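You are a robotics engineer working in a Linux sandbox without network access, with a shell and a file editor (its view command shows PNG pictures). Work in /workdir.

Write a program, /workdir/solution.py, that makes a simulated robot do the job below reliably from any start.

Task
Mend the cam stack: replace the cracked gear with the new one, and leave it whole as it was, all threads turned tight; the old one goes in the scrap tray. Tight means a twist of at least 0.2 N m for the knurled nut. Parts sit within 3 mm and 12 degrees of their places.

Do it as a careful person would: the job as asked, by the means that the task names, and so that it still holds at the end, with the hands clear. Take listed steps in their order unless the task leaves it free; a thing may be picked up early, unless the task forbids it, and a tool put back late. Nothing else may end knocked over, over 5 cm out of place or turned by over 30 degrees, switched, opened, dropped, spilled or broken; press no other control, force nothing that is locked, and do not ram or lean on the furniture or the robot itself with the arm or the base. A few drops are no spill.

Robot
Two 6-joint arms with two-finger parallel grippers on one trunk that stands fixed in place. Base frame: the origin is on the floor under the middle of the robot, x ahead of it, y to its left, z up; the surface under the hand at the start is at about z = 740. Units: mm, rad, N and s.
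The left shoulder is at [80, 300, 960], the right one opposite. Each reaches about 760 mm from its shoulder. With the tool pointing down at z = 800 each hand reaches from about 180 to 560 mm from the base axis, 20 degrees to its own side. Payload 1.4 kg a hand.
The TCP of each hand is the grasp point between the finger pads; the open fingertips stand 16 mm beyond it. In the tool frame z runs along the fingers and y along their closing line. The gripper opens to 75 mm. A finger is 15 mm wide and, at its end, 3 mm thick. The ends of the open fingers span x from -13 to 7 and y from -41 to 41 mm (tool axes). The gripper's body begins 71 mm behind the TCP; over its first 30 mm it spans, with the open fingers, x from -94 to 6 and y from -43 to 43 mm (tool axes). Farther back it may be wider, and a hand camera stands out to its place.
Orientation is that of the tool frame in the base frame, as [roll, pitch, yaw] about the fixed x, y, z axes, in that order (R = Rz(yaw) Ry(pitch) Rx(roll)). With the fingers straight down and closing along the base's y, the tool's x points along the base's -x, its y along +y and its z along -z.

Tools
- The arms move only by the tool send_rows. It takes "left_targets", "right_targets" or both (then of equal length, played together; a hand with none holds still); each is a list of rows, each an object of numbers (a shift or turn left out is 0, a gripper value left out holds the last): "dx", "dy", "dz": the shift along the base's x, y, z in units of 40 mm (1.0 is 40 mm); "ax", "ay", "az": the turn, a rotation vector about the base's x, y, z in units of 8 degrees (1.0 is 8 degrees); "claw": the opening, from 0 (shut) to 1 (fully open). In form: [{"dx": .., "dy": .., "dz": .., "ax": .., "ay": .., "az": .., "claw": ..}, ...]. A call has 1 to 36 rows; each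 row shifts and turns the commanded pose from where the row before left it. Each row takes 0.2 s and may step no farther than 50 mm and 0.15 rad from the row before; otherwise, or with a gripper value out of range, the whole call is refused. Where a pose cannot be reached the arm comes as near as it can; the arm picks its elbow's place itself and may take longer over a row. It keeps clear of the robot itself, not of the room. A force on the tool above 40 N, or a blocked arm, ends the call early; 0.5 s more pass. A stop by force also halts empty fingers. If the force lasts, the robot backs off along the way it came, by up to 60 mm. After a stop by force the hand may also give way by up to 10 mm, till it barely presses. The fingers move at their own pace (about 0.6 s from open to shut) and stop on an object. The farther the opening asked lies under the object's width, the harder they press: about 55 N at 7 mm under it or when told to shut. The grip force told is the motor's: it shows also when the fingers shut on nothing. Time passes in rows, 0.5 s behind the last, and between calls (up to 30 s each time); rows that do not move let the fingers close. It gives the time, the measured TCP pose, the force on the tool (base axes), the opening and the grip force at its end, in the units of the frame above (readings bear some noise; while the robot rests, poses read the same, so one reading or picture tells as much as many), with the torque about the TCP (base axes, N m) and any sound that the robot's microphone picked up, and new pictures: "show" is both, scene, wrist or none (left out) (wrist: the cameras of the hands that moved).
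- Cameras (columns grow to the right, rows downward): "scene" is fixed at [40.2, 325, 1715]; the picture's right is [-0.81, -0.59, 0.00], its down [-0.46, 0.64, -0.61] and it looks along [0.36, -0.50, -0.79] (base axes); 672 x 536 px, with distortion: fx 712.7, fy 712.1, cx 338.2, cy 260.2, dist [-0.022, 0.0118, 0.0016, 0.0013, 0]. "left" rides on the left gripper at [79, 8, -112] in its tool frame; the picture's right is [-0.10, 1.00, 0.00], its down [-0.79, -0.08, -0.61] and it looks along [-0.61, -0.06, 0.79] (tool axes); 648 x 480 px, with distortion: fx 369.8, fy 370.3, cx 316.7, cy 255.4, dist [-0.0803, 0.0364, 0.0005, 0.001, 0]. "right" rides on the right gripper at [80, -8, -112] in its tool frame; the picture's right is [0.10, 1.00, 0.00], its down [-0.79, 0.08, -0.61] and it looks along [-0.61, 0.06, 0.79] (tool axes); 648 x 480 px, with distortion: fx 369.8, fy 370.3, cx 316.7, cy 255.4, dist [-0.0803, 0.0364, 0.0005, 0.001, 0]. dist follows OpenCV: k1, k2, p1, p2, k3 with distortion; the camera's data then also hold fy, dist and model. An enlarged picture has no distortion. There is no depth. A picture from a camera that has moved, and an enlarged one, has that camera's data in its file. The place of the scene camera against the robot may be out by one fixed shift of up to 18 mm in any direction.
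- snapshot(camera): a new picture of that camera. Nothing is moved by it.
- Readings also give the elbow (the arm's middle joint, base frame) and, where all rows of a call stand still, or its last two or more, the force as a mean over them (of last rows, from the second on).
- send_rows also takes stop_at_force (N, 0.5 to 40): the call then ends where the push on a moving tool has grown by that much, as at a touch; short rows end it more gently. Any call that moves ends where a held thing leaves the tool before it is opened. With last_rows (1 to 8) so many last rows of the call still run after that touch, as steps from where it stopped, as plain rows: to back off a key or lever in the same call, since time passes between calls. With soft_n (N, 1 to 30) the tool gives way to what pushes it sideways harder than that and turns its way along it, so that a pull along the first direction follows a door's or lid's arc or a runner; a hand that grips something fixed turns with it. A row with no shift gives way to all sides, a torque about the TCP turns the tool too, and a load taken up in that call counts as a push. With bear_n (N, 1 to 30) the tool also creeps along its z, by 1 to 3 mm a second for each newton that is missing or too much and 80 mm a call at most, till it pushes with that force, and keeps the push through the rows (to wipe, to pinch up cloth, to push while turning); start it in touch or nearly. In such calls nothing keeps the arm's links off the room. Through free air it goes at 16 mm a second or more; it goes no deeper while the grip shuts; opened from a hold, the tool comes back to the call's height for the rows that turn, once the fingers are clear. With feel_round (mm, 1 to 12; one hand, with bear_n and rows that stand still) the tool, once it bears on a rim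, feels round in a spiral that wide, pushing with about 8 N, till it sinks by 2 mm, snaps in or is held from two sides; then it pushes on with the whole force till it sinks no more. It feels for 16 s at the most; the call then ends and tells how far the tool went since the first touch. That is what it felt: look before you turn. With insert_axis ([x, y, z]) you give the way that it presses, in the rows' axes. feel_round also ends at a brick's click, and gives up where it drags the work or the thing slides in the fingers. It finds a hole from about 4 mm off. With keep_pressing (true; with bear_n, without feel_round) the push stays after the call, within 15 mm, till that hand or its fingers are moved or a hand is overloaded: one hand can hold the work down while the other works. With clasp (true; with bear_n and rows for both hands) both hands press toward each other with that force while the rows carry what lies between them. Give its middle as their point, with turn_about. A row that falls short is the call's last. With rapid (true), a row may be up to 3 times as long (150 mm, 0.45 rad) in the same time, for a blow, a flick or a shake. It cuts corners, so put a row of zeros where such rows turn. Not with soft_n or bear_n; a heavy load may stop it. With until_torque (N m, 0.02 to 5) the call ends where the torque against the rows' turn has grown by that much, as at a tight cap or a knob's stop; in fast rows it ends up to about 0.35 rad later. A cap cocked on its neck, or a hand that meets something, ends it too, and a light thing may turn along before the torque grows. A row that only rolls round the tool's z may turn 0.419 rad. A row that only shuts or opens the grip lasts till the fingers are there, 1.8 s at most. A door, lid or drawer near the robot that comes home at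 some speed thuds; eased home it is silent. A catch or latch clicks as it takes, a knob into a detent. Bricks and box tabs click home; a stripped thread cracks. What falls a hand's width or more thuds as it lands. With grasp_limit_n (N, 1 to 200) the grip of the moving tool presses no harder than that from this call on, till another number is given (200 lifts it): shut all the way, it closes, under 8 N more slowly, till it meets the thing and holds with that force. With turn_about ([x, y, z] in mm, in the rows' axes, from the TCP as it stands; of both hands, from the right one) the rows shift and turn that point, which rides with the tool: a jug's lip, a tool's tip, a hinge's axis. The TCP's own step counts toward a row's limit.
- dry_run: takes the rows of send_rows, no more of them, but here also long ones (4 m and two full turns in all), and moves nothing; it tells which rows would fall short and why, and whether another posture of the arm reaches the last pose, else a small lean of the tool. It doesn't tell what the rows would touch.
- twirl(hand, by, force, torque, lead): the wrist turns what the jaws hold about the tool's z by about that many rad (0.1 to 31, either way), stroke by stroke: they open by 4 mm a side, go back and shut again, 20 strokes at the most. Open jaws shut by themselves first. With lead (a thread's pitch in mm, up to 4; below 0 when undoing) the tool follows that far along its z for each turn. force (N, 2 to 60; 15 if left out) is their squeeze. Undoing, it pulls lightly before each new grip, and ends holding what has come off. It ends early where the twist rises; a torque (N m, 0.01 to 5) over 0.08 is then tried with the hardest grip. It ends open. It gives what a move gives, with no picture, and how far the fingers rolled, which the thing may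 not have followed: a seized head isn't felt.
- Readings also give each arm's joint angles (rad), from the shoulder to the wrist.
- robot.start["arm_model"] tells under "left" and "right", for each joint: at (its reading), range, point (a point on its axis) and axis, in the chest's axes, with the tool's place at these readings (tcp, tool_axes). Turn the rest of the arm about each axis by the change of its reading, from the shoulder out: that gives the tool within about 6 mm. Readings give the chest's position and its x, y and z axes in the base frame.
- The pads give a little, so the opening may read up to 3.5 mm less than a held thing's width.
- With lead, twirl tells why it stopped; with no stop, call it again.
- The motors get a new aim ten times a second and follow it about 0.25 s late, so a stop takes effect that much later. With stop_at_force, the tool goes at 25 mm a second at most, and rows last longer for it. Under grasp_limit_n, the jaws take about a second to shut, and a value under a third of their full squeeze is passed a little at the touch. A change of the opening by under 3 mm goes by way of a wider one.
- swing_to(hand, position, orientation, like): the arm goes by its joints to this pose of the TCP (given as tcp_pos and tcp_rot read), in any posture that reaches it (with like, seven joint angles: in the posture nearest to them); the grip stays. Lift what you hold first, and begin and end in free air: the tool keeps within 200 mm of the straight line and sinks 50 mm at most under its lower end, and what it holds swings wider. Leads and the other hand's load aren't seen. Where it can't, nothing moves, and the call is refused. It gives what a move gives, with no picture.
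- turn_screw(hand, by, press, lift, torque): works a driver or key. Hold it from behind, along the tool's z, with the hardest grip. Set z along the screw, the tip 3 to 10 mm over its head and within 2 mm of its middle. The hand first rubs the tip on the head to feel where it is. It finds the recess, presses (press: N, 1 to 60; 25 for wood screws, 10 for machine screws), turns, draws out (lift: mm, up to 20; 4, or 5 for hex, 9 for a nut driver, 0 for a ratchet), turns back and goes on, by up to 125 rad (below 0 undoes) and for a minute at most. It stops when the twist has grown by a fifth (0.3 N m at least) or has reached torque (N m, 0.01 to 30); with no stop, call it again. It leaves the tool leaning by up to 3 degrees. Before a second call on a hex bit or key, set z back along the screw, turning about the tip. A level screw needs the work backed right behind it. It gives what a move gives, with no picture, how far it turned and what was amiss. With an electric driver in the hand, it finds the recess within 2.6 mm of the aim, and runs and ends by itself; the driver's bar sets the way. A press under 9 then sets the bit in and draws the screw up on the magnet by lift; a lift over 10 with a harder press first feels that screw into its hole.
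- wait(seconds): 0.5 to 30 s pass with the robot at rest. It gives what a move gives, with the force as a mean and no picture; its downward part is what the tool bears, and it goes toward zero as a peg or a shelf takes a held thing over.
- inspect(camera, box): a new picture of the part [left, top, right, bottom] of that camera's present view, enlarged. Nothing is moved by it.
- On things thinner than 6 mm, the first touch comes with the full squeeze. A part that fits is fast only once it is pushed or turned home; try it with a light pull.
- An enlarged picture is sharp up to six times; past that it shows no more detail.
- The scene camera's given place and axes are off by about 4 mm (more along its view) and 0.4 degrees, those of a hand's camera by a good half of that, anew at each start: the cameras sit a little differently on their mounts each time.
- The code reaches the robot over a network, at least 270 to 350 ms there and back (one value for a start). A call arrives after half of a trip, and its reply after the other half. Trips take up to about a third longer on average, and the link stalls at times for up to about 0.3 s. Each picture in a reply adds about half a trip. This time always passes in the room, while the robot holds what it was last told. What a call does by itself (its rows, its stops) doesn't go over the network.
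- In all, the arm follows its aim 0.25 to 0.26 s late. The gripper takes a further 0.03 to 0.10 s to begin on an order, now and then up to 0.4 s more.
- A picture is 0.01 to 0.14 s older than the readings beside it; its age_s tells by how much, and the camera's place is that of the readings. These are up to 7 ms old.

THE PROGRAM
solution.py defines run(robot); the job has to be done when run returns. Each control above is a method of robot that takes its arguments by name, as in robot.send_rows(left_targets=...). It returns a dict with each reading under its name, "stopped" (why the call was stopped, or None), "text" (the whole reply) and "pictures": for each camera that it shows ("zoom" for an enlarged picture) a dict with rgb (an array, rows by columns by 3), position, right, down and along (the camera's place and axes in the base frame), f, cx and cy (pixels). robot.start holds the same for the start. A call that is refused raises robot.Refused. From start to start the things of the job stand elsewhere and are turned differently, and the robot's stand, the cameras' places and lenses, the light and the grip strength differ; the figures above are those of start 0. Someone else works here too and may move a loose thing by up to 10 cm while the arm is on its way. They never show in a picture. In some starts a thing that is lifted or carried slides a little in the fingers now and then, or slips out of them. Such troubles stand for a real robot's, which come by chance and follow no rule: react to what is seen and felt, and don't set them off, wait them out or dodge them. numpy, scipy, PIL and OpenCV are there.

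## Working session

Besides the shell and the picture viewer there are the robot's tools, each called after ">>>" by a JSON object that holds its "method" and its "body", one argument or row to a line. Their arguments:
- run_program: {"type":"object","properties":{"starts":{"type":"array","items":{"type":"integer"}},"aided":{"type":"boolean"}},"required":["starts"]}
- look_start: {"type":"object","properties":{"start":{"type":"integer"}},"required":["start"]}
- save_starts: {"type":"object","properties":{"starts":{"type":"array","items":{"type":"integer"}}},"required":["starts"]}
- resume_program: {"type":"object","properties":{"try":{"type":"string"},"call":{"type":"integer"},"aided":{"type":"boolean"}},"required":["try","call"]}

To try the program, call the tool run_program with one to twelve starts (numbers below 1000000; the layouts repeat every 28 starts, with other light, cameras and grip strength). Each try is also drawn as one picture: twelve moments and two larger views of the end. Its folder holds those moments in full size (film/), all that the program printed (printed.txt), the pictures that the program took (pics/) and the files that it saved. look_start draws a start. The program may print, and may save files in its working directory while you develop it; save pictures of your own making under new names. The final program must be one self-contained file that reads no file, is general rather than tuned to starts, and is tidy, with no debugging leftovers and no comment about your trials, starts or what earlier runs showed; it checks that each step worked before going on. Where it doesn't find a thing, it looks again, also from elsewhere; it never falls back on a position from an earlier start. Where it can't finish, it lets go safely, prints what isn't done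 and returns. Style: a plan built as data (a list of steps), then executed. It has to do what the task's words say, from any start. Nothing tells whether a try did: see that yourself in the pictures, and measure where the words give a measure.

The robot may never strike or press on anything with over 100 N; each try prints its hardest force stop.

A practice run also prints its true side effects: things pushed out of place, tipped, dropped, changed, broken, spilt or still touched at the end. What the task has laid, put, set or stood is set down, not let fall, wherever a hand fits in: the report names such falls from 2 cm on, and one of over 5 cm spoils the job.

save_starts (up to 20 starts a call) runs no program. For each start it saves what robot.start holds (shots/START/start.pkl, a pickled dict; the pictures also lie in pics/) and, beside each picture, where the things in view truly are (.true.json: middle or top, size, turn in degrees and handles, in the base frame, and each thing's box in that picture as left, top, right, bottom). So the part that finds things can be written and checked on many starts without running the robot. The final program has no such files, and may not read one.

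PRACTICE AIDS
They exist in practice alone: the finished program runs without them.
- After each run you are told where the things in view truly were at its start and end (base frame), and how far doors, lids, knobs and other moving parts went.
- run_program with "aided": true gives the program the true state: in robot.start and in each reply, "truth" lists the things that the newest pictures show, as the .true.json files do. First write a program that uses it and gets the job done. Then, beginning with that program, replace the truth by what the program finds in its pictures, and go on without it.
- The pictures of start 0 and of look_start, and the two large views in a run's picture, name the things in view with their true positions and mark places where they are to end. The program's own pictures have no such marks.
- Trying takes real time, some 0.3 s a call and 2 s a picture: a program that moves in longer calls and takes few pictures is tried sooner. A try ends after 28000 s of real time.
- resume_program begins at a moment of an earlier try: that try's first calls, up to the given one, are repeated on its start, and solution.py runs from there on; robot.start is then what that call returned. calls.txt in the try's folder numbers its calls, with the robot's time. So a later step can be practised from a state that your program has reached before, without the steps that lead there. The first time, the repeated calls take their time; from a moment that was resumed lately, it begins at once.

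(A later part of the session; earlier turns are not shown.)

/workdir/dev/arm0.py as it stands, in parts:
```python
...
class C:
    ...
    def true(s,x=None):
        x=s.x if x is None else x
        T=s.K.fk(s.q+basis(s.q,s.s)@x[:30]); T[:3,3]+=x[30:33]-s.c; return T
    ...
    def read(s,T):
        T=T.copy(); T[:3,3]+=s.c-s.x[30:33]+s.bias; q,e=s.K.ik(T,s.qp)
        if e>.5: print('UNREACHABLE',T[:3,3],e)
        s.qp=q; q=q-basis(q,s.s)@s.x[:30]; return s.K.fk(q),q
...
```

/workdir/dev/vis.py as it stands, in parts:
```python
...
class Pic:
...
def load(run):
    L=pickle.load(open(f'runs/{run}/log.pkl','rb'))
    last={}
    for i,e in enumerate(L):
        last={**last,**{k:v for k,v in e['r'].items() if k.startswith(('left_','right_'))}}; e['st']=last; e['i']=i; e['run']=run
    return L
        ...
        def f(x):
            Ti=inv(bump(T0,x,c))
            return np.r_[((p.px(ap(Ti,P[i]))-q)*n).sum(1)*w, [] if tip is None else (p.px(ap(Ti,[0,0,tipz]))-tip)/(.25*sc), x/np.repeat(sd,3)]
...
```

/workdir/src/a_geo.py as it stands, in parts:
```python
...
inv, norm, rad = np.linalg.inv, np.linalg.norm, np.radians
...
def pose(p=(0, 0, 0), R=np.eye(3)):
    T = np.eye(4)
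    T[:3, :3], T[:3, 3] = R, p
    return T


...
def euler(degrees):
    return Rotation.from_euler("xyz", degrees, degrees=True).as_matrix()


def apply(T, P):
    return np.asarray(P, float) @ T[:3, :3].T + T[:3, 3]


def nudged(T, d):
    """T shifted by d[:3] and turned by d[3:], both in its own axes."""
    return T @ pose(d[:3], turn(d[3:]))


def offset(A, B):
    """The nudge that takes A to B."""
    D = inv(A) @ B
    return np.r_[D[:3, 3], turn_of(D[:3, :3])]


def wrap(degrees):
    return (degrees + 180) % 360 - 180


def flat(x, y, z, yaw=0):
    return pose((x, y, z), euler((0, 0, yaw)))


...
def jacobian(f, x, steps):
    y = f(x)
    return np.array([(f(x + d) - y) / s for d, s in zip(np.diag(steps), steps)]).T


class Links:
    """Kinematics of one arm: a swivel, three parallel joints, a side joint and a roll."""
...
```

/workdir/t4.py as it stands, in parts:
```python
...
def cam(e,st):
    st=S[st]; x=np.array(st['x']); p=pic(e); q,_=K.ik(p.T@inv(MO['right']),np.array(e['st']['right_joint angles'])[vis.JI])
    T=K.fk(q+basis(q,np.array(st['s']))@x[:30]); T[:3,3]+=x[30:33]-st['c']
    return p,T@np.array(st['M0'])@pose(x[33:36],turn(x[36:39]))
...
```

```bash
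cd /workdir; cat dev/p4.py; echo ------; cat dev/p5.py; echo -----; cat dev/p6.py; cat shots/0/pics/000_right.true.json | head -c 3000; ls shots/0 shots/0/pics
```

```text
def run(robot):
    A=C(robot); rb=A.rb
    A.go([-80,0,930],0,0); A.look(first=True)
    for p,psi,t in (([-25,25,900],-45,0),([-10,-25,905],70,5),([0,0,905],110,8),([-30,0,900],10,5),([0,0,900],-60,8)):
        A.go(p,psi,t); A.look()
    z=877.5; A.go([0,0,z],-60,8,claw=.5,step=8); A.settle([0,0,z],-60,8); A.state()
    A.bias[:]=0
    for k in range(30):
        def arc(a,b,z0,z1,n): return [(A.Pz([0,0,zz,ps,8]),None) for ps,zz in zip(np.linspace(a,b,n+1)[1:],np.linspace(z0,z1,n+1)[1:])]
        t0=time.time()
        r=A.send([(None,0)]+arc(-60,120,z,z+.6,23 if k<2 else 10)+[(None,None)],'turn',grasp_limit_n=30 if k==0 else 15,rapid=k>=2); print('grip',A.R.last['right_grip_force'],time.time()-t0)
        if r['stopped']: break
        if k>1:
            r=A.send([(A.Pz([0,0,z+4,120,8]),None),(A.Pz([0,0,z+8,120,8]),None),(None,None)],'pull')
            nut=truth(rb.inspect(camera='right',box=[240,140,440,290]),'knurled nut'); print(nut)
            if nut[0]['centre'][2]-865>z-877.5+3.1: break
        t0=time.time()
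        A.send([(A.Pz([0,0,z,120,8]),.5),(None,.5)]+arc(120,-60,z,z,9)+[(None,None)],'back',rapid=True); print(time.time()-t0)
        A.look(keep=False); nut=truth({'truth':A.truth},'knurled nut'); print(nut)
        z=877.5+nut[0]['centre'][2]-865
    A.state()
    A.go([0,0,915],120,8,step=5); A.state(); rb.snapshot(camera='right'); rb.inspect(camera='right',box=[240,140,440,290])
------
def things(A,box=None):
    r=A.rb.inspect(camera='right',box=box or [230,110,450,275])
    for t in r['truth']:
        if t['name'] in('pattern cam','pressure plate','knurled nut','cracked gear','new gear'): print('      ',t['name'],np.array(t['centre'])-A.c,t['yaw'],t['tilt'],t['size'])
def run(robot):
    A=C(robot,STATE); rb=A.rb
    spots=[(-70,-110),(-140,-110),(-70,-180),(-140,-180),(-70,-250),(-140,-250),(-70,-320),(-140,-320),(-140,-30)]
    A.go([-30,-30,915],40,8); A.go([*spots[0],800],0,8)
    A.go([*spots[0],752],0,8,step=10); A.send([(None,.6),(None,None)]); A.go([*spots[0],800],0,0)
    psi=-40
    for k,(bot,top) in enumerate([(850,858),(840,850),(830,840),(820,830),(810,820),(800,810),(790,800),(774,790)]):
        A.bias[:]=0
        A.go([-40,-40,915],psi,0,claw=.85,step=40); A.go([0,0,905],psi,0); A.look(); things(A,[250,100,430,235])
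        z=top-7+16
        A.bias[2]=-3; A.go([0,0,z+10],psi,0,step=12); A.look(); A.state('above%d'%k)
        A.go([0,0,z],psi,0,step=4); A.look(keep=False)
        if A.true()[2,3]>z+3: print('BLOCKED'); A.go([0,0,z-15],psi,0,step=4); A.look(keep=False); things(A); rb.snapshot(camera='scene'); A.go([0,0,z+20],psi,0); break
        A.send([(None,0),(None,None)],grasp_limit_n=30); things(A); A.state('grip%d'%k)
        A.bias[2]=3; A.go([0,0,905],psi,0,step=8); rb.snapshot(camera='right'); things(A); A.state('up%d'%k)
        s=spots[k+1]; A.go([-50,-50,900],psi,0); A.go([*s,800],psi,0,step=40); things(A)
        A.go([*s,740+z-bot-4],psi,0,step=10); A.send([(None,.85),(None,None)]); A.go([*s,785],psi,0); things(A,[240,90,440,240]);A.go([*s,850],psi,0)
    A.state('end')
-----
def run(robot):
    A=C(robot,STATE); rb=A.rb
    A.go([0,0,835],-40,0); A.go([0,0,835],0,0,claw=.76); A.look()
    for x in (-6,-12,-16,-20,-26,-34,-44,8,11,14):
        A.go([x,0,825],0,0); A.go([x,0,785],0,0,step=6); A.look(keep=False,tipz=None); T=A.true(); print('STUD in tool',ap(inv(T),[0,0,873]),A.R.f); A.go([x,0,828],0,0)
    A.go([0,0,835],0,0); A.go([-60,0,835],0,0); A.go([-70,-60,850],-20,8)
    R=A.R; R.show=lambda tag='':None
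    def rows(ds,ax='dz',hold=1,**kw):
        r=R.upd(rb.send_rows(right_targets=[{ax:float(d)/40} for d in ds]+[{}]*hold,**kw)); R.cmd['xyz'.index(ax[1]),3]+=sum(ds)
        return np.r_[R.T[:3,3]-R.cmd[:3,3],np.degrees(A.K.ik(R.T,R.q)[0]-A.K.ik(R.cmd,R.q)[0])]
    for st in (1,2,3,5,8,12,24):
        for L in (12,18,24,30):
            rows([L/2]*2); n=int(np.ceil(L/st)); print('down',st,L,rows([-L/n]*n))
    for k in range(14): print('step',rows([-1]))
    for k in range(14): print('stepup',rows([1]))
    for a in (3,5,7,10):
        for sg in (-1,-1,-1,1,1,1): print('pulse',sg*a,rows([sg*a,-sg*a]))
    for a in (6,10):
        for k in range(4):
            rows([10*(-1)**k]); w=np.r_[0,a*np.linspace(1,0,9)*(-1)**np.arange(9)]; print('degauss',a,rows(np.diff(w)))
    for ax in ('dx','dy'):
        for k in range(8): print('step',ax,rows([1],ax))
        for k in range(8): print('step-',ax,rows([-1],ax))
{"time_s": 0.0, "things": [{"name": "new gear", "centre": [368.0, -72.0, 748.0], "size": [52.0, 52.0, 16.0], "yaw": 138.0, "tilt": 0, "foot_top_z": [740.0, 756.0], "box": [404, 163, 451, 207]}, {"name": "pattern cam", "centre": [464.0, -130.0, 795.0], "size": [47.0, 48.0, 10.0], "yaw": -90.0, "tilt": 0, "foot_top_z": [790.0, 800.0], "box": [350, 253, 390, 272]}, {"name": "pattern cam", "centre": [464.0, -131.0, 805.0], "size": [45.0, 46.0, 10.0], "yaw": -90.0, "tilt": 0, "foot_top_z": [800.0, 810.0], "box": [350, 258, 388, 281]}, {"name": "pattern cam", "centre": [464.0, -130.0, 815.0], "size": [43.0, 43.0, 10.0], "yaw": -90.0, "tilt": 0, "foot_top_z": [810.0, 820.0], "box": [353, 263, 391, 278]}, {"name": "pattern cam", "centre": [464.0, -130.0, 825.0], "size": [48.0, 48.0, 10.0], "yaw": -90.0, "tilt": 0, "foot_top_z": [820.0, 830.0], "box": [351, 268, 394, 288]}, {"name":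 "pattern cam", "centre": [464.0, -130.0, 835.0], "size": [48.0, 43.0, 10.0], "yaw": -90.0, "tilt": 0, "foot_top_z": [830.0, 840.0], "box": [352, 274, 390, 293]}, {"name": "pattern cam", "centre": [464.0, -131.0, 845.0], "size": [46.0, 48.0, 10.0], "yaw": -90.0, "tilt": 0, "foot_top_z": [840.0, 850.0], "box": [352, 280, 395, 314]}, {"name": "pressure plate", "centre": [464.0, -130.0, 854.0], "size": [34.0, 34.0, 8.0], "yaw": -90.0, "tilt": 0, "foot_top_z": [850.0, 858.0], "box": [359, 288, 391, 312]}, {"name": "knurled nut", "centre": [464.0, -130.0, 865.0], "size": [26.0, 26.0, 15.0], "yaw": -90.0, "tilt": 0, "foot_top_z": [857.0, 872.0], "box": [363, 299, 388, 323]}, {"name": "cracked gear", "centre": [464.0, -130.0, 782.0], "size": [52.0, 52.0, 16.0], "yaw": -90.0, "tilt": 0, "foot_top_z": [774.0, 790.0], "box": [347, 244, 390, 273]}, {"name": "scrap", "top": [488.0, 38.0, 744.0], "size": [104.0, 84.0], "yaw": -65.0}, {"name": "top end bell", "centre": [449.0, 250.0, 764.0], "size": [108.0, 105.0, 49.0], "yaw": -90.0, "tilt": 0, "foot_top_z": [740.0, 789.0], "box": [612, 226, 664, 294]}, {"name": "thick washer", "centre": [419.0, 143.0, 744.0], "size": [18.0, 18.0, 8.0], "yaw": -90.0, "tilt": 0, "foot_top_z": [740.0, 748.0], "box": [567, 226, 583, 240]}, {"name": "thick washer", "centre": [474.0, 143.0, 744.0], "size": [18.0, 18.0, 8.0], "yaw": -90.0, "tilt": 0, "foot_top_z": [740.0, 748.0], "box": [549, 260, 564, 272]}, {"name": "thumb nut", "centre": [549.0, 310.0, 747.0], "size": [26.0, 26.0, 15.0], "yaw": -90.0, "tilt": 0, "foot_top_z": [740.0, 755.0], "box": [628, 305, 651, 323]}, {"name": "thumb nut", "centre": [549.0, 250.0, 747.0], "size": [26.0, 26.0, 15.0], "yaw": -90.0, "tilt": 0, "foot_top_z": [740.0, 755.0], "box": [591, 304, 614, 321]}]}shots/0:
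pics
start.pkl

shots/0/pics:
000_left.json
000_left.png
000_left.true.json
000_right.json
000_right.png
000_right.true.json
000_scene.json
000_scene.png
000_scene.true.json
```

View /workdir/start0/pics/000_scene.png

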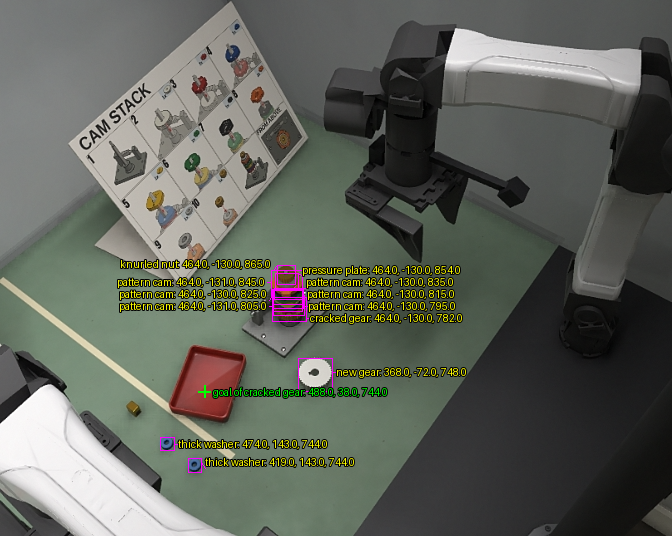

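View /workdir/start0/pics/000_right.png

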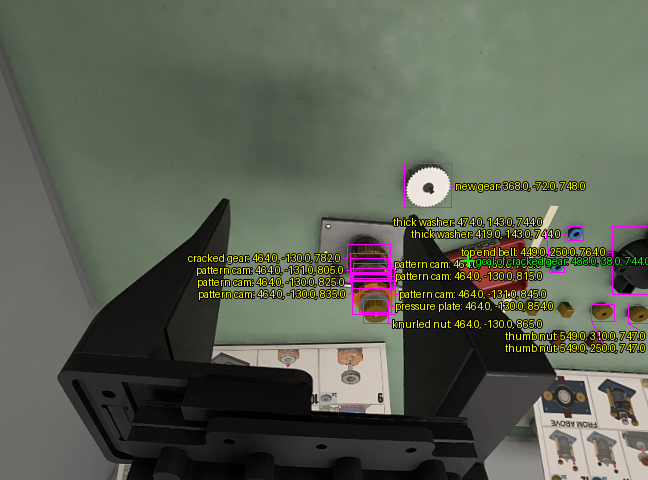

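```bash
cd /workdir; cat > t8.py <<'E'
import sys,pickle,json; sys.path.insert(0,'src'); sys.path.insert(0,'dev')
from a_geo import *
np.set_printoptions(precision=2,suppress=True,linewidth=200)
for s in range(28):
    st=pickle.load(open(f'shots/{s}/start.pkl','rb'))
    p=st['pictures']['right']; rgb=p['rgb'].astype(np.float32); lg=np.log(cv2.GaussianBlur(rgb,(0,0),1.5)+4)
    g=lg[...,1]-(lg[...,0]+lg[...,2])/2
    m=(g>.08)&(g<.4)&(lg.mean(2)>3.8); mat=np.median(rgb[m],0)
    th=json.load(open(f'shots/{s}/pics/000_right.true.json'))['things']
    ge=[t for t in th if t['name']=='new gear']
    w=None
    if ge:
        b=ge[0]['box']; c=rgb[b[1]:b[3],b[0]:b[2]].reshape(-1,3); c=c[np.argsort(c.sum(1))]; w=np.median(c[len(c)//2:],0)
    cams=sorted([(t['centre'][2],t['size'][0],t['size'][1]) for t in json.load(open(f'shots/{s}/pics/000_scene.true.json'))['things'] if t['name']=='pattern cam'])
    print(s,mat,round(m.mean(),2),w,None if w is None else mat/w,' '.join('%d:%d,%d'%c for c in cams))
L=Links(st,'right'); print(L.tool,L.base,L.upper,L.fore,L.wrist,np.degrees(L.range))
print({k:v for k,v in p.items() if k!='rgb'}); print(st.keys())
E
python3 t8.py
```

```text
0 [109. 122. 103.] 0.57 [239. 231. 223.] [0.46 0.53 0.46] 795:47,48 805:45,46 815:43,43 825:48,48 835:48,43 845:46,48
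1 [116. 131. 106.] 0.53 [237. 233. 219.] [0.49 0.56 0.48] 795:47,48 805:45,46 815:43,43 825:48,48 835:48,43 845:46,48
2 [164. 181. 148.] 0.6 [255. 255. 255.] [0.64 0.71 0.58] 795:47,48 805:45,46 815:43,43 825:48,48 835:48,43 845:46,48
3 [124. 133. 110.] 0.57 [231. 217. 206.] [0.54 0.61 0.53] 795:47,48 805:45,46 815:43,43 825:48,48 835:48,43 845:46,48
4 [103. 132. 117.] 0.6 [244. 255. 255.] [0.42 0.52 0.46] 795:47,48 805:45,46 815:43,43 825:48,48 835:48,43 845:46,48
5 [134. 150. 120.] 0.55 [255. 255. 255.] [0.53 0.59 0.47] 795:47,48 805:45,46 815:43,43 825:48,48 835:48,43 845:46,48
6 [107. 120.  94.] 0.61 [222. 214. 195.] [0.48 0.56 0.48] 795:47,48 805:45,46 815:43,43 825:48,48 835:48,43 845:46,48
7 [140. 159. 128.] 0.61 [255. 255. 255.] [0.55 0.62 0.5 ] 795:47,48 805:45,46 815:43,43 825:48,48 835:48,43 845:46,48
8 [107. 128. 103.] 0.63 [233. 242. 229.] [0.46 0.53 0.45] 795:47,48 805:45,46 815:43,43 825:48,48 835:48,43 845:46,48
9 [129. 145. 119.] 0.6 [236. 231. 219.] [0.55 0.63 0.54] 795:47,48 805:45,46 815:43,43 825:48,48 835:48,43 845:46,48
10 [152. 155. 116.] 0.56 [255. 242. 232.] [0.6  0.64 0.5 ] 795:47,48 805:45,46 815:43,43 825:48,48 835:48,43 845:46,48
11 [129. 144. 114.] 0.59 [241. 237. 221.] [0.54 0.61 0.52] 795:47,48 805:45,46 815:43,43 825:48,48 835:48,43 845:46,48
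12 [111. 126.  97.] 0.58 [235. 234. 220.] [0.47 0.54 0.44] 795:47,48 805:45,46 815:43,43 825:48,48 835:48,43 845:46,48
13 [124. 139. 111.] 0.58 [249. 245. 232.] [0.5  0.57 0.48] 795:47,48 805:45,46 815:43,43 825:48,48 835:48,43 845:46,48
14 [124. 140. 113.] 0.6 [253. 248. 233.] [0.49 0.56 0.48] 795:47,48 805:45,46 815:43,43 825:48,48 835:48,43 845:46,48
15 [135. 143. 109.] 0.57 [255. 255. 245.] [0.53 0.56 0.44] 795:47,48 805:45,46 815:43,43 825:48,48 835:48,43 845:46,48
16 [152. 190. 165.] 0.62 [255. 255. 255.] [0.6  0.75 0.65] 795:47,48 805:45,46 815:43,43 825:48,48 835:48,43 845:46,48
17 [121. 135. 106.] 0.57 [253. 247. 234.] [0.48 0.55 0.45] 795:47,48 805:45,46 815:43,43 825:48,48 835:48,43 845:46,48
18 [122. 134. 107.] 0.65 [242. 241. 210.] [0.5  0.56 0.51] 795:47,48 805:45,46 815:43,43 825:48,48 835:48,43 845:46,48
19 [123. 137. 110.] 0.61 [250. 243. 235.] [0.49 0.56 0.47] 795:47,48 805:45,46 815:43,43 825:48,48 835:48,43 845:46,48
20 [119. 139. 114.] 0.56 [241. 248. 246.] [0.49 0.56 0.46] 795:47,48 805:45,46 815:43,43 825:48,48 835:48,43 845:46,48
21 [130. 141. 113.] 0.6 [52.5 53.  42.5] [2.48 2.66 2.66] 795:47,48 805:45,46 815:43,43 825:48,48 835:48,43 845:46,48
22 [139. 150. 116.] 0.57 [250. 246. 241.] [0.56 0.61 0.48] 795:47,48 805:45,46 815:43,43 825:48,48 835:48,43 845:46,48
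23 [146. 163. 131.] 0.6 [255. 255. 254.] [0.57 0.64 0.52] 795:47,48 805:45,46 815:43,43 825:48,48 835:48,43 845:46,48
24 [117. 125.  96.] 0.6 [227. 214. 193.] [0.52 0.58 0.5 ] 795:47,48 805:45,46 815:43,43 825:48,48 835:48,43 845:46,48
25 [128. 145. 115.] 0.59 [247. 248. 239.] [0.52 0.58 0.48] 795:47,48 805:45,46 815:43,43 825:48,48 835:48,43 845:46,48
26 [111. 128. 103.] 0.6 [227. 226. 215.] [0.49 0.57 0.48] 795:47,48 805:45,46 815:43,43 825:48,48 835:48,43 845:46,48
27 [101. 119.  98.] 0.58 [229. 230. 223.] [0.44 0.52 0.44] 795:47,48 805:45,46 815:43,43 825:48,48 835:48,43 845:46,48
[ 44.06   0.01 166.31] [  60. -300.  960.] 263.9700321302932 252.2864628588682 73.94488293810282 [[-148.  173.]
 [ -88.  118.]
 [   2.  175.]
 [ -88.   88.]
 [   2.  178.]
 [-118.  118.]]
{'position': array([ 203.5, -185.1, 1143.8]), 'right': array([-0.1 ,  1.  ,  0.01]), 'down': array([0.79, 0.07, 0.61]), 'along': array([ 0.61,  0.06, -0.79]), 'f': 369.8, 'cx': 316.7, 'cy': 255.4, 'fy': 370.3, 'dist': array([-0.08,  0.04,  0.  ,  0.  ,  0.  ]), 'model': 'radial', 'age_s': 0.045}
dict_keys(['stopped', 'text', 'time', 'left_tcp_pos', 'left_tcp_rot', 'left_ft_force', 'left_torque', 'left_finger_gap', 'left_grip_force', 'left_joint angles', 'left_elbow', 'right_tcp_pos', 'right_tcp_rot', 'right_ft_force', 'right_torque', 'right_finger_gap', 'right_grip_force', 'right_joint angles', 'right_elbow', 'chest position', 'chest axes', 'pictures', 'arm_model'])
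```

```bash
cd /workdir; cat > t9.py <<'E'
from t4 import *
ims=[]
for i,st,z in ((18,'up0',None),(39,'up1',None),(60,'up2',None),(81,'up3',None),(102,'up4',None),(123,'up5',None),(25,'grip1',0),(67,'grip3',0),(135,'end',0),(156,'end',0),(163,'end',0),(46,'grip2',0)):
    p,T=cam(L[i],st); ims.append(cv2.resize(p.rgb,(432,324),interpolation=cv2.INTER_AREA))
cv2.imwrite('tmp/m.png',np.vstack([np.hstack(ims[k:k+4]) for k in (0,4,8)])[:,:,::-1])
print([(e['i'],e['name']) for e in L if e['r']['pictures']])
print(list(S))
E
python3 t9.py
```

```text
[(8, 'snapshot'), (9, 'inspect'), (11, 'snapshot'), (13, 'snapshot'), (15, 'inspect'), (17, 'snapshot'), (18, 'inspect'), (21, 'inspect'), (25, 'inspect'), (29, 'snapshot'), (30, 'inspect'), (32, 'snapshot'), (34, 'snapshot'), (36, 'inspect'), (38, 'snapshot'), (39, 'inspect'), (42, 'inspect'), (46, 'inspect'), (50, 'snapshot'), (51, 'inspect'), (53, 'snapshot'), (55, 'snapshot'), (57, 'inspect'), (59, 'snapshot'), (60, 'inspect'), (63, 'inspect'), (67, 'inspect'), (71, 'snapshot'), (72, 'inspect'), (74, 'snapshot'), (76, 'snapshot'), (78, 'inspect'), (80, 'snapshot'), (81, 'inspect'), (84, 'inspect'), (88, 'inspect'), (92, 'snapshot'), (93, 'inspect'), (95, 'snapshot'), (97, 'snapshot'), (99, 'inspect'), (101, 'snapshot'), (102, 'inspect'), (105, 'inspect'), (109, 'inspect'), (113, 'snapshot'), (114, 'inspect'), (116, 'snapshot'), (118, 'snapshot'), (120, 'inspect'), (122, 'snapshot'), (123, 'inspect'), (126, 'inspect'), (130, 'inspect'), (134, 'snapshot'), (135, 'inspect'), (137, 'snapshot'), (139, 'snapshot'), (141, 'inspect'), (143, 'snapshot'), (144, 'inspect'), (147, 'inspect'), (151, 'inspect'), (155, 'snapshot'), (156, 'inspect'), (158, 'snapshot'), (160, 'snapshot'), (162, 'snapshot'), (163, 'inspect'), (164, 'snapshot')]
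['above0', 'grip0', 'up0', 'above1', 'grip1', 'up1', 'above2', 'grip2', 'up2', 'above3', 'grip3', 'up3', 'above4', 'grip4', 'up4', 'above5', 'grip5', 'up5', 'above6', 'grip6', 'up6', 'above7', 'end']
```

View /workdir/tmp/m.png

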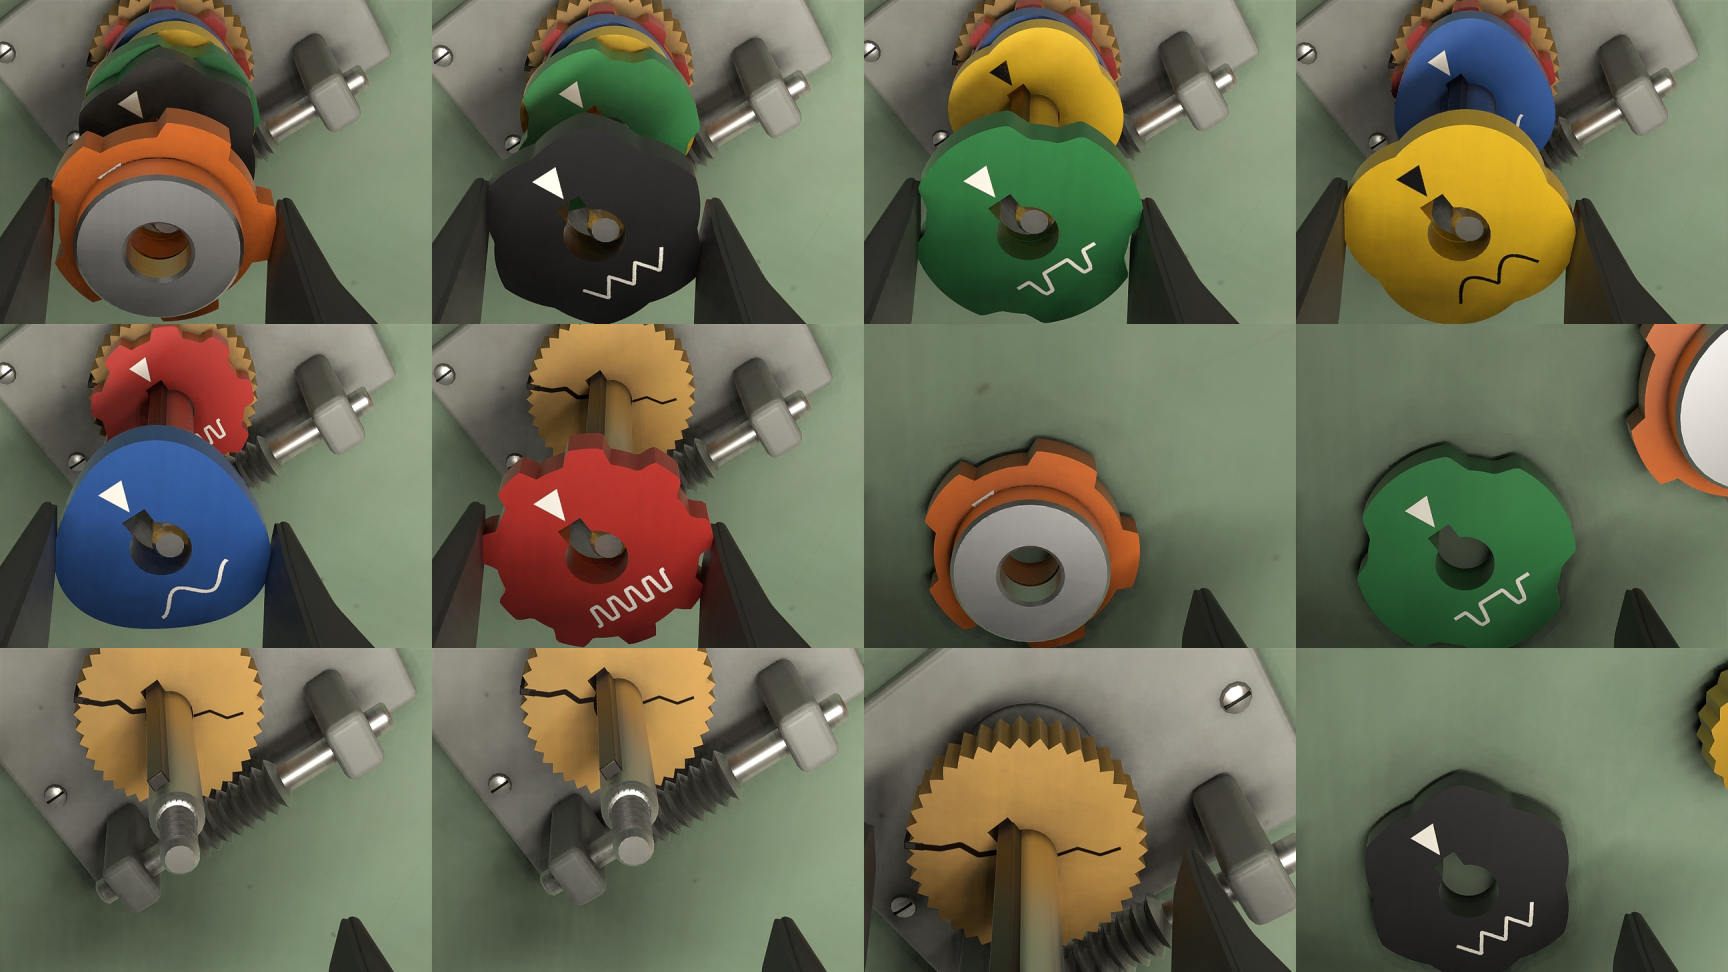

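```bash
cd /workdir; cat > src/b_parts.py <<'E'


# ---------------------------------------------------------------- the kit
# The stack's frame has the base's axes, its origin on the floor under the shaft, the key toward -x.
# A part's frame lies in the middle of its top face, its keyway toward -x.

TABLE, BASE_TOP, BOSS, KEY_TOP, SHOULDER, STUD_TOP = 740.0, 748.0, 774.0, 848.0, 858.0, 873.0
MAT = np.array([124.0, 139.0, 111.0])


def loop(points, z=0.0):
    """A closed line in a level plane."""
    points = np.asarray(points, float)
    return np.c_[points, np.full(len(points), z)]


def circle(radius, z=0.0, count=60):
    angles = np.arange(count) * 2 * np.pi / count
    return loop(np.c_[np.cos(angles) * radius, np.sin(angles) * radius], z)


def box(x, y, z):
    return np.array([(a, b, c) for a in x for b in y for c in z], float)


def sampled(line, step):
    """Points along an open line and its direction at each."""
    along = np.r_[0, np.cumsum(norm(np.diff(line, axis=0), axis=1))]
    s = np.arange(step / 2, along[-1], step)
    at = lambda s: np.array([np.interp(s, along, c) for c in line.T]).T
    D = at(s + step / 3) - at(s - step / 3)
    return at(s), D / norm(D, axis=1)[:, None]


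def closed(line):
    return np.r_[line, line[:1]]


KEYED_HOLE = loop([(-5.9, -2.7), *np.roll(circle(6.5)[:, :2], 25, 0)[:51], (-5.9, 2.7), (-9.3, 2.7), (-9.3, -2.7)])
MARK = loop([(-16.8, -2.9), (-10.4, 0), (-16.8, 2.9)])


@dataclass(frozen=True)
class Shape:
    """A flat part: its rim goes between two radii, lobe by lobe, as the profile says."""
    name: str
    colour: tuple
    height: float
    wall: float
    radii: tuple
    lobes: int = 1
    phase: float = 0.0
    profile: tuple = ((0, 1), (1, 0))
    bore: float = 0.0

    @property
    def keyed(self):
        return not self.bore

    @property
    def radius(self):
        return self.radii[1]

    @cached_property
    def rim(self):
        angles = np.arange(0, 360, 0.5)
        share = np.interp(abs(wrap((angles - self.phase) * self.lobes)) / 180, *zip(*self.profile))
        return circle(np.interp(share, (0, 1), self.radii), count=len(angles))

    @cached_property
    def marks(self):
        return [KEYED_HOLE, MARK] if self.keyed else [circle(self.bore)]

    @cached_property
    def body(self):
        return np.r_[circle(self.radius, 0, 16), circle(self.radius, -self.wall, 16)]

    def edges(self, eye):
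        """The edges that show from there, each with the part's matter to its left."""
        step = self.radius / 40
        P, D = sampled(closed(self.rim), step)
        foot = P - [0, 0, self.wall]
        near = np.cross(eye - foot, D)[:, 2] > 0.3 * norm((eye - foot)[:, :2], axis=1)
        near &= (foot[:, :2] * (eye - foot)[:, :2]).sum(1) > 0
        lines = [(P, D), (foot[near], D[near]), *(sampled(closed(m[::-1]), step) for m in self.marks)]
        return [np.concatenate(c) for c in zip(*lines)]


def cam(name, colour, lobes, phase, *profile):
    return Shape(name + " cam", colour, 10, 7, (20.85, 23.85), lobes, phase, ((0, 1), *profile, (1, 0)))


CAMS = (cam("red", (165, 48, 43), 9, 30, (0.375, 1), (0.6, 0)),
        cam("blue", (48, 82, 142), 3, 30, (0.2, 0.92), (0.8, 0.08)),
        cam("yellow", (200, 162, 42), 4, 45, (0.33, 0.87), (0.67, 0.5)),
        cam("green", (52, 122, 65), 4, 0, (0.6, 1), (0.845, 0)),
        cam("black", (46, 43, 42), 6, 30),
        cam("orange", (190, 95, 38), 5, 54, (0.44, 1), (0.555, 0)))
OLD_GEAR = Shape("cracked gear", (195, 152, 80), 16, 16, (24, 26), 40)
NEW_GEAR = Shape("new gear", (235, 232, 222), 16, 16, (24, 26), 40)
WASHER = Shape("pressure plate", (160, 156, 150), 8, 8, (16.1, 16.1), bore=7.2)
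NUT = Shape("knurled nut", (140, 108, 36), 15, 15, (12, 13), 20, bore=4.3)
E
sed -i '1i from dataclasses import dataclass\nfrom functools import cached_property\n' src/a_geo.py
cat > src/c_vision.py <<'E'


# ---------------------------------------------------------------- vision

MOUNT = pose((79.56, -7.77, -111.8), euler((-37.72, 0, 84.4)))
FINGER = np.array([(16, -6, 2.0), (12, -8.8, 2.58), (4, -16.21, 3.96), (-4, -21.5, 5.35), (-12, -26.7, 6.82),
                   (-28, -37, 13.44), (-44, -47, 20.07), (-64, -60, 29)])   # tool z, far edge x, thickness
FINGER_FRONT = 7.49


def greenness(rgb):
    r, g, b = np.moveaxis(np.log(rgb + 4), -1, 0)
    return g - (r + b) / 2


def likeness(rgb, colour, spread=0.16):
    """1 for that colour in any usual light, toward 0 for others."""
    d = np.log((rgb + 10) / np.add(colour, 10))
    light = d.mean(-1)
    return np.exp(-((d - light[..., None]) ** 2).sum(-1) / (2 * spread ** 2) - (light / 0.65) ** 4)


def is_mat(rgb):
    return (abs(greenness(rgb) - greenness(MAT)) < 0.09) & (likeness(rgb, MAT) > 0.2)


def blurred(image, sigma):
    return cv2.GaussianBlur(image.astype(np.float32), (0, 0), sigma)


class View:
    """A picture of the hand's camera. T is the camera's true pose as far as it is known."""

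    def __init__(self, picture, balance):
        self.f = np.array([picture["f"], picture.get("fy", picture["f"])])
        self.middle = np.array([picture["cx"], picture["cy"]])
        self.dist = picture.get("dist", np.zeros(5))
        axes = np.array([picture[k] for k in ("right", "down", "along")]).T
        self.T = pose(picture["position"], Rotation.from_matrix(axes).as_matrix())
        self.rgb = blurred(picture["rgb"] * balance, 0.7)

    def pixels(self, X, P):
        C = apply(inv(self.T) @ X, P)
        x, y = np.moveaxis(C[..., :2] / np.maximum(C[..., 2:], 5), -1, 0)
        k1, k2, p1, p2, k3 = self.dist
        r = np.minimum(x * x + y * y, 2)
        g = 1 + r * (k1 + r * (k2 + r * k3))
        return self.middle + self.f * np.stack([x * g + 2 * p1 * x * y + p2 * (r + 2 * x * x),
                                                y * g + 2 * p2 * x * y + p1 * (r + 2 * y * y)], -1)

    def colours(self, uv):
        """NaN outside the picture and where it is hidden."""
        return cv2.remap(self.rgb, uv.astype(np.float32), None, cv2.INTER_LINEAR, borderValue=[np.nan] * 3)

    def eye(self, X):
        return apply(inv(X), self.T[:3, 3])

    def hide(self, X, P):
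        """Leave out what lies behind the convex body with these corners."""
        hull = cv2.convexHull(np.clip(self.pixels(X, P), -9999, 9999).round().astype(np.int32))
        cv2.fillConvexPoly(self.rgb, hull, [np.nan] * 3)

    def hide_hand(self, tool, gap):
        for side in (-1, 1):
            cuts = [box((x - 0.8, FINGER_FRONT + 0.8), side * (gap / 2 + np.array([-0.8, thick + 1])), [z + 0.8])
                    for z, x, thick in FINGER]
            for a, b in zip(cuts, cuts[1:]):
                self.hide(tool, np.r_[a, b])
        self.hide(tool, box((-100, 12), (-70, 70), (-61, -90)))

    def plan(self, X, reach, scale):
        """The plane z = 0 of X seen from above, columns along x and rows along y."""
        steps = np.arange(-round(reach * scale), round(reach * scale) + 1) / scale
        x, y = np.meshgrid(steps, steps)
        return self.colours(self.pixels(X, np.stack([x, y, 0 * x], -1)))


def any_edge(rgb):
    return norm(rgb[:, 2:] - rgb[:, :-2], axis=2) / (rgb[:, 1:-1].mean(2) + 60)


def finger_edge(rgb):
    grey = rgb.mean(2)
    return (grey[:, 2:] - grey[:, :-2]) / 150 * (np.roll(grey, 6, 1)[:, 1:-1] < 90)


def base_edge(rgb):
    green = greenness(rgb)
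    metal = (abs(green) < 0.07) & (rgb.mean(2) > 55)
    found = np.roll(metal, 7, 1) & np.roll(abs(green - greenness(MAT)) < 0.09, -7, 1)
    return 3 * (green[:, 2:] - green[:, :-2]) * cv2.dilate(found.astype(np.uint8), np.ones((1, 9)))[:, 1:-1]


def seek_edges(view, X, P, D, reach, strength):
    """Across each model edge, the place of the picture's edge: (shown, found, pixels, normals)."""
    uv = view.pixels(X, P)
    t = view.pixels(X, P + 0.1 * D) - uv
    normal = np.c_[-t[:, 1], t[:, 0]] / norm(t, axis=1)[:, None]
    s = np.arange(-reach - 4.5, reach + 4.6, 0.5)
    rgb = view.colours(uv[:, None] + normal[:, None] * s[:, None])
    value, s = np.maximum(np.nan_to_num(strength(rgb)), 0), s[1:-1]
    peak = 8 + np.argmax((value * np.exp(-(s / reach) ** 2 / 2))[:, 8:-8], axis=1)
    window = peak[:, None] + np.arange(-4, 5)
    near = np.take_along_axis(value, window, 1)
    weight = np.maximum(near - near[:, 4:5] / 2, 1e-9)
    shown = ~np.isnan(rgb[:, len(s) // 2 - 4:len(s) // 2 + 7, 0]).any(1)
    found = (near[:, 4] > 0.03) & (near[:, 4] >= near[:, 3:6].max(1))
    found &= ~np.isnan(np.take_along_axis(rgb[..., 0], window + 1, 1)).any(1)
    return shown, found, uv + normal * ((weight * s[window]).sum(1) / weight.sum(1))[:, None], normal


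@dataclass
class Fit:
    """A pose that was measured, the covariance of a nudge to it, and how well the edges bear it out."""
    X: np.ndarray
    cov: np.ndarray
    count: int
    share: float


def fit_edges(view, X0, edges, strength, reaches, spread):
    """Move a model's edges onto the picture's. They may all be off to one side by a hair."""
    scale = view.f[0] / norm(view.eye(X0))
    spread = np.r_[spread, 0.1]
    x = np.zeros(7)
    for reach in reaches:
        P, D = edges(view.eye(nudged(X0, x[:6])))
        reach = max(2.0, reach * scale)
        shown, found, uv, normal = seek_edges(view, nudged(X0, x[:6]), P, D, reach, strength)

        def misses(x):
            return ((view.pixels(nudged(X0, x[:6]), P[found]) - uv[found]) * normal[found]).sum(1) + x[6] * scale

        J = jacobian(misses, x, spread / 1000)
        for _ in range(5):
            miss = misses(x)
            weight = 1 / (1 + (4 * miss / reach) ** 2) / max(1, 0.35 * scale) ** 2
            H = J.T * weight @ J + np.diag(spread ** -2)
            x = x - np.linalg.solve(H, J.T * weight @ miss + x / spread ** 2)
    good = abs(misses(x)) < max(1, 0.3 * scale)
    return Fit(nudged(X0, x[:6]), inv(H)[:6, :6], good.sum(), (good & shown[found]).sum() / max(shown.sum(), 1))


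def fit_mount(view, gap):
    """The camera's pose on the gripper, from the outlines of the open fingers."""
    z, far, thick = FINGER[1:-1].T
    lines = []
    for side in (-1, 1):
        lines.append(np.c_[0 * z + FINGER_FRONT, side * (gap / 2 + thick), z][::side])
        lines.append(np.c_[far, 0 * z + side * gap / 2, z][:5][::-side])
    edges = [np.concatenate(c) for c in zip(*(sampled(line, 1.5) for line in lines))]
    tool = view.T @ inv(MOUNT)
    camera = view.T
    about = pose(MOUNT[:3, 3])
    fit = fit_edges(view, tool @ about, lambda eye: (edges[0] - MOUNT[:3, 3], edges[1]), finger_edge,
                    (5, 3, 2, 1, 1), [2.5] * 3 + [0.004] * 3)
    return inv(fit.X @ inv(about)) @ camera, fit


BASE = loop([(-37, -62), (53, -62), (53, 62), (-37, 62)])


def base_edges(eye):
    """The outline of the base plate, whose edges are rounded by 2 mm."""
    P, D = sampled(closed(BASE), 2.0)
    straight = norm(P[:, None] - BASE, axis=2).min(1) > 4.5
    P, D = P[straight], D[straight]
    out = np.cross(D, (0, 0, 1))
    axis = P - 2 * out - (0, 0, 2)
    side = np.cross(D, eye - axis)
    side /= norm(side, axis=1)[:, None]
    return axis + 2 * np.where(side[:, 2:] > 0, side, out), D


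def fit_base(view, X, reaches=(4, 2.5, 1.5, 1.5)):
    return fit_edges(view, X, base_edges, base_edge, reaches, [15] * 3 + [0.08] * 3)


def drawn(lines, half, scale):
    """An image of filled lines, each given with its grey, around the origin."""
    image = np.zeros((2 * half + 1, 2 * half + 1), np.uint8)
    for line, grey in lines:
        cv2.fillPoly(image, [np.int32((line[:, :2] * scale + half) * 16)], grey, cv2.LINE_AA, 4)
    return image.astype(np.float32)


def summed(image, kernel):
    return cv2.filter2D(image.astype(np.float32), -1, kernel.astype(np.float32), borderType=cv2.BORDER_CONSTANT)


def mean_over(values, shown, kernel, least=0.4):
    """At each place, the mean of the values that show under the kernel."""
    return summed(np.where(shown, values, 0), kernel) / np.maximum(summed(shown, kernel), least * kernel.sum())


def peak_of(score, scale):
    row, column = np.unravel_index(np.argmax(score), score.shape)
    return score[row, column], *(np.array([column, row]) - len(score) // 2) / scale


def spot_base(view, X, reach):
    """The grey plate on the mat, anywhere within reach of X."""
    rgb = view.plan(X, reach + 70, 0.5)
    shown = ~np.isnan(rgb[..., 0])
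    grown = lambda by: BASE + by * np.sign(BASE)
    inside, around = (drawn([(grown(a), 1), (grown(b), 0)], 45, 0.5) for a, b in ((-2, -22), (16, 4)))
    metal = (abs(greenness(rgb)) < 0.07) & (likeness(rgb, WASHER.colour) > 0.3)
    score, x, y = peak_of(mean_over(metal, shown, inside, 0.6) * mean_over(is_mat(rgb), shown, around, 0.6) ** 2, 0.5)
    return X @ flat(x, y, 0), score


def grain(image, floor):
    """The direction of edges as two channels of the doubled angle, with strengths up to 1."""
    gx, gy = (np.atleast_3d(cv2.Sobel(image, -1, *d, scale=1 / 8)) for d in ((1, 0), (0, 1)))
    total = (gx * gx + gy * gy).sum(2) + floor ** 2
    return (gx * gx - gy * gy).sum(2) / total, 2 * (gx * gy).sum(2) / total


def spot_part(view, shape, X, reach, yaws):
    """The best match of a part's top in the plane of X, within reach and turned by one of the yaws."""
    scale = np.clip(0.8 * view.f[0] / norm(view.eye(X)), 1, 3 if reach < 40 else 1)
    half = round((shape.radius + 3) * scale)
    rgb = view.plan(X, reach + shape.radius + 3, scale)
    shown = ~np.isnan(rgb[..., 0])
    face = drawn([(circle(shape.radii[0] - 1), 1), (circle(shape.bore + 1 if shape.bore else 9), 0)], half, scale)
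    colour = mean_over(likeness(rgb, shape.colour), shown, face)
    field = grain(blurred(np.log(rgb + 30), 0.8), 0.012)
    shown = ~np.isnan(field[0])
    field = np.nan_to_num(field)
    middle = np.s_[half:-half, half:-half]
    best = (0, 0, 0, 0)
    for yaw in yaws:
        lines = [(apply(flat(0, 0, 0, yaw), line), grey) for line, grey in zip([shape.rim, *shape.marks], (255, 0, 0))]
        model = grain(blurred(drawn(lines, half, scale), 0.8), 40)
        weight = np.hypot(*model)
        match = sum(summed(f, m) for f, m in zip(field, model)) / np.maximum(summed(shown, weight), weight.sum() / 2)
        best = max(best, (*peak_of((match * np.sqrt(colour.clip(0)))[middle], scale), yaw))
    return X @ flat(best[1], best[2], 0, best[3]), best[0]


def fit_part(view, shape, X, spread=(8, 0.15)):
    return fit_edges(view, X, shape.edges, any_edge, (1.2, 0.8, 0.5), [8, 8, spread[0], spread[1], spread[1], 0.2])
E
cat > dev/lib.py <<'E'
import glob,os
_d=os.path.dirname(os.path.abspath(__file__))
for _f in sorted(glob.glob(_d+'/../src/*.py')): exec(compile(open(_f).read(),_f,'exec'),globals())
np.set_printoptions(precision=2,suppress=True,linewidth=200)
def draw(view,X,edges,img=None,col=(255,0,255),k=2):
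    if img is None: img=cv2.resize(np.nan_to_num(view.rgb).clip(0,255).astype(np.uint8),None,fx=k,fy=k,interpolation=cv2.INTER_CUBIC)
    P,D=edges(view.eye(X))
    for u in (view.pixels(X,P)+.5)*k-.5:
        if 0<=u[0]<img.shape[1]-1 and 0<=u[1]<img.shape[0]-1: img[int(round(u[1])),int(round(u[0]))]=col
    return img
def save(name,ims,nc):
    h=max(i.shape[0] for i in ims); w=max(i.shape[1] for i in ims); M=np.zeros((h*((len(ims)+nc-1)//nc),w*nc,3),np.uint8)
    for k,i in enumerate(ims): M[h*(k//nc):h*(k//nc)+i.shape[0],w*(k%nc):w*(k%nc)+i.shape[1]]=i
    cv2.imwrite(name,M[:,:,::-1])
E
cat > t10.py <<'E'
import sys,pickle,json,time; sys.path.insert(0,'dev')
from lib import *
import vis
ims=[]
for s in range(28):
    st=pickle.load(open(f'shots/{s}/start.pkl','rb')); p=st['pictures']['right']
    rgb=blurred(p['rgb'],1.5); g=greenness(rgb); bal=MAT/np.median(rgb[(g>.08)&(g<.4)&(rgb.mean(2)>45)],0)
    v=View(p,bal); t0=time.time(); M,fit=fit_mount(v,75); M0=vis.fit_mount(vis.Pic(p),'right')
    v.T=v.T@inv(MOUNT)@M; v.hide_hand(v.T@inv(M),75)
    X,sc=spot_base(v,flat(450,-100,BASE_TOP),250); f=fit_base(v,X,(10,6,4,2.5,1.5))
    c=[t for t in json.load(open(f'shots/{s}/pics/000_scene.true.json'))['things'] if t['name']=='cracked gear'][0]['centre']
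    print(s,'mount',offset(MOUNT,M)*[1,1,1,57,57,57],'vs old',offset(M0,M)*[1,1,1,57,57,57],fit.count,'base %.2f'%sc,X[:2,3]-c[:2],f.count,'%.2f'%f.share,'%.2f'%(time.time()-t0))
    if s<6: ims.append(draw(v,f.X,base_edges,k=1))
save('tmp/m.png',ims,3)
E
python3 t10.py
```

```text
Traceback (most recent call last):
  File "/workdir/t10.py", line 8, in <module>
    v=View(p,bal); t0=time.time(); M,fit=fit_mount(v,75); M0=vis.fit_mount(vis.Pic(p),'right')
                                         ~~~~~~~~~^^^^^^
  File "/workdir/dev/../src/c_vision.py", line 155, in fit_mount
    fit = fit_edges(view, tool @ about, lambda eye: (edges[0] - MOUNT[:3, 3], edges[1]), finger_edge,
  File "/workdir/dev/../src/c_vision.py", line 129, in fit_edges
    shown, found, uv, normal = seek_edges(view, nudged(X0, x[:6]), P, D, reach, strength)
                               ~~~~~~~~~~^^^^^^^^^^^^^^^^^^^^^^^^^^^^^^^^^^^^^^^^^^^^^^^^
  File "/workdir/dev/../src/c_vision.py", line 99, in seek_edges
    s = np.arange(-reach - 4.5, reach + 4.6, 0.5)
numpy._core._exceptions._ArrayMemoryError: Unable to allocate 231. PiB for an array with shape (32527951996125200,) and data type float64
```

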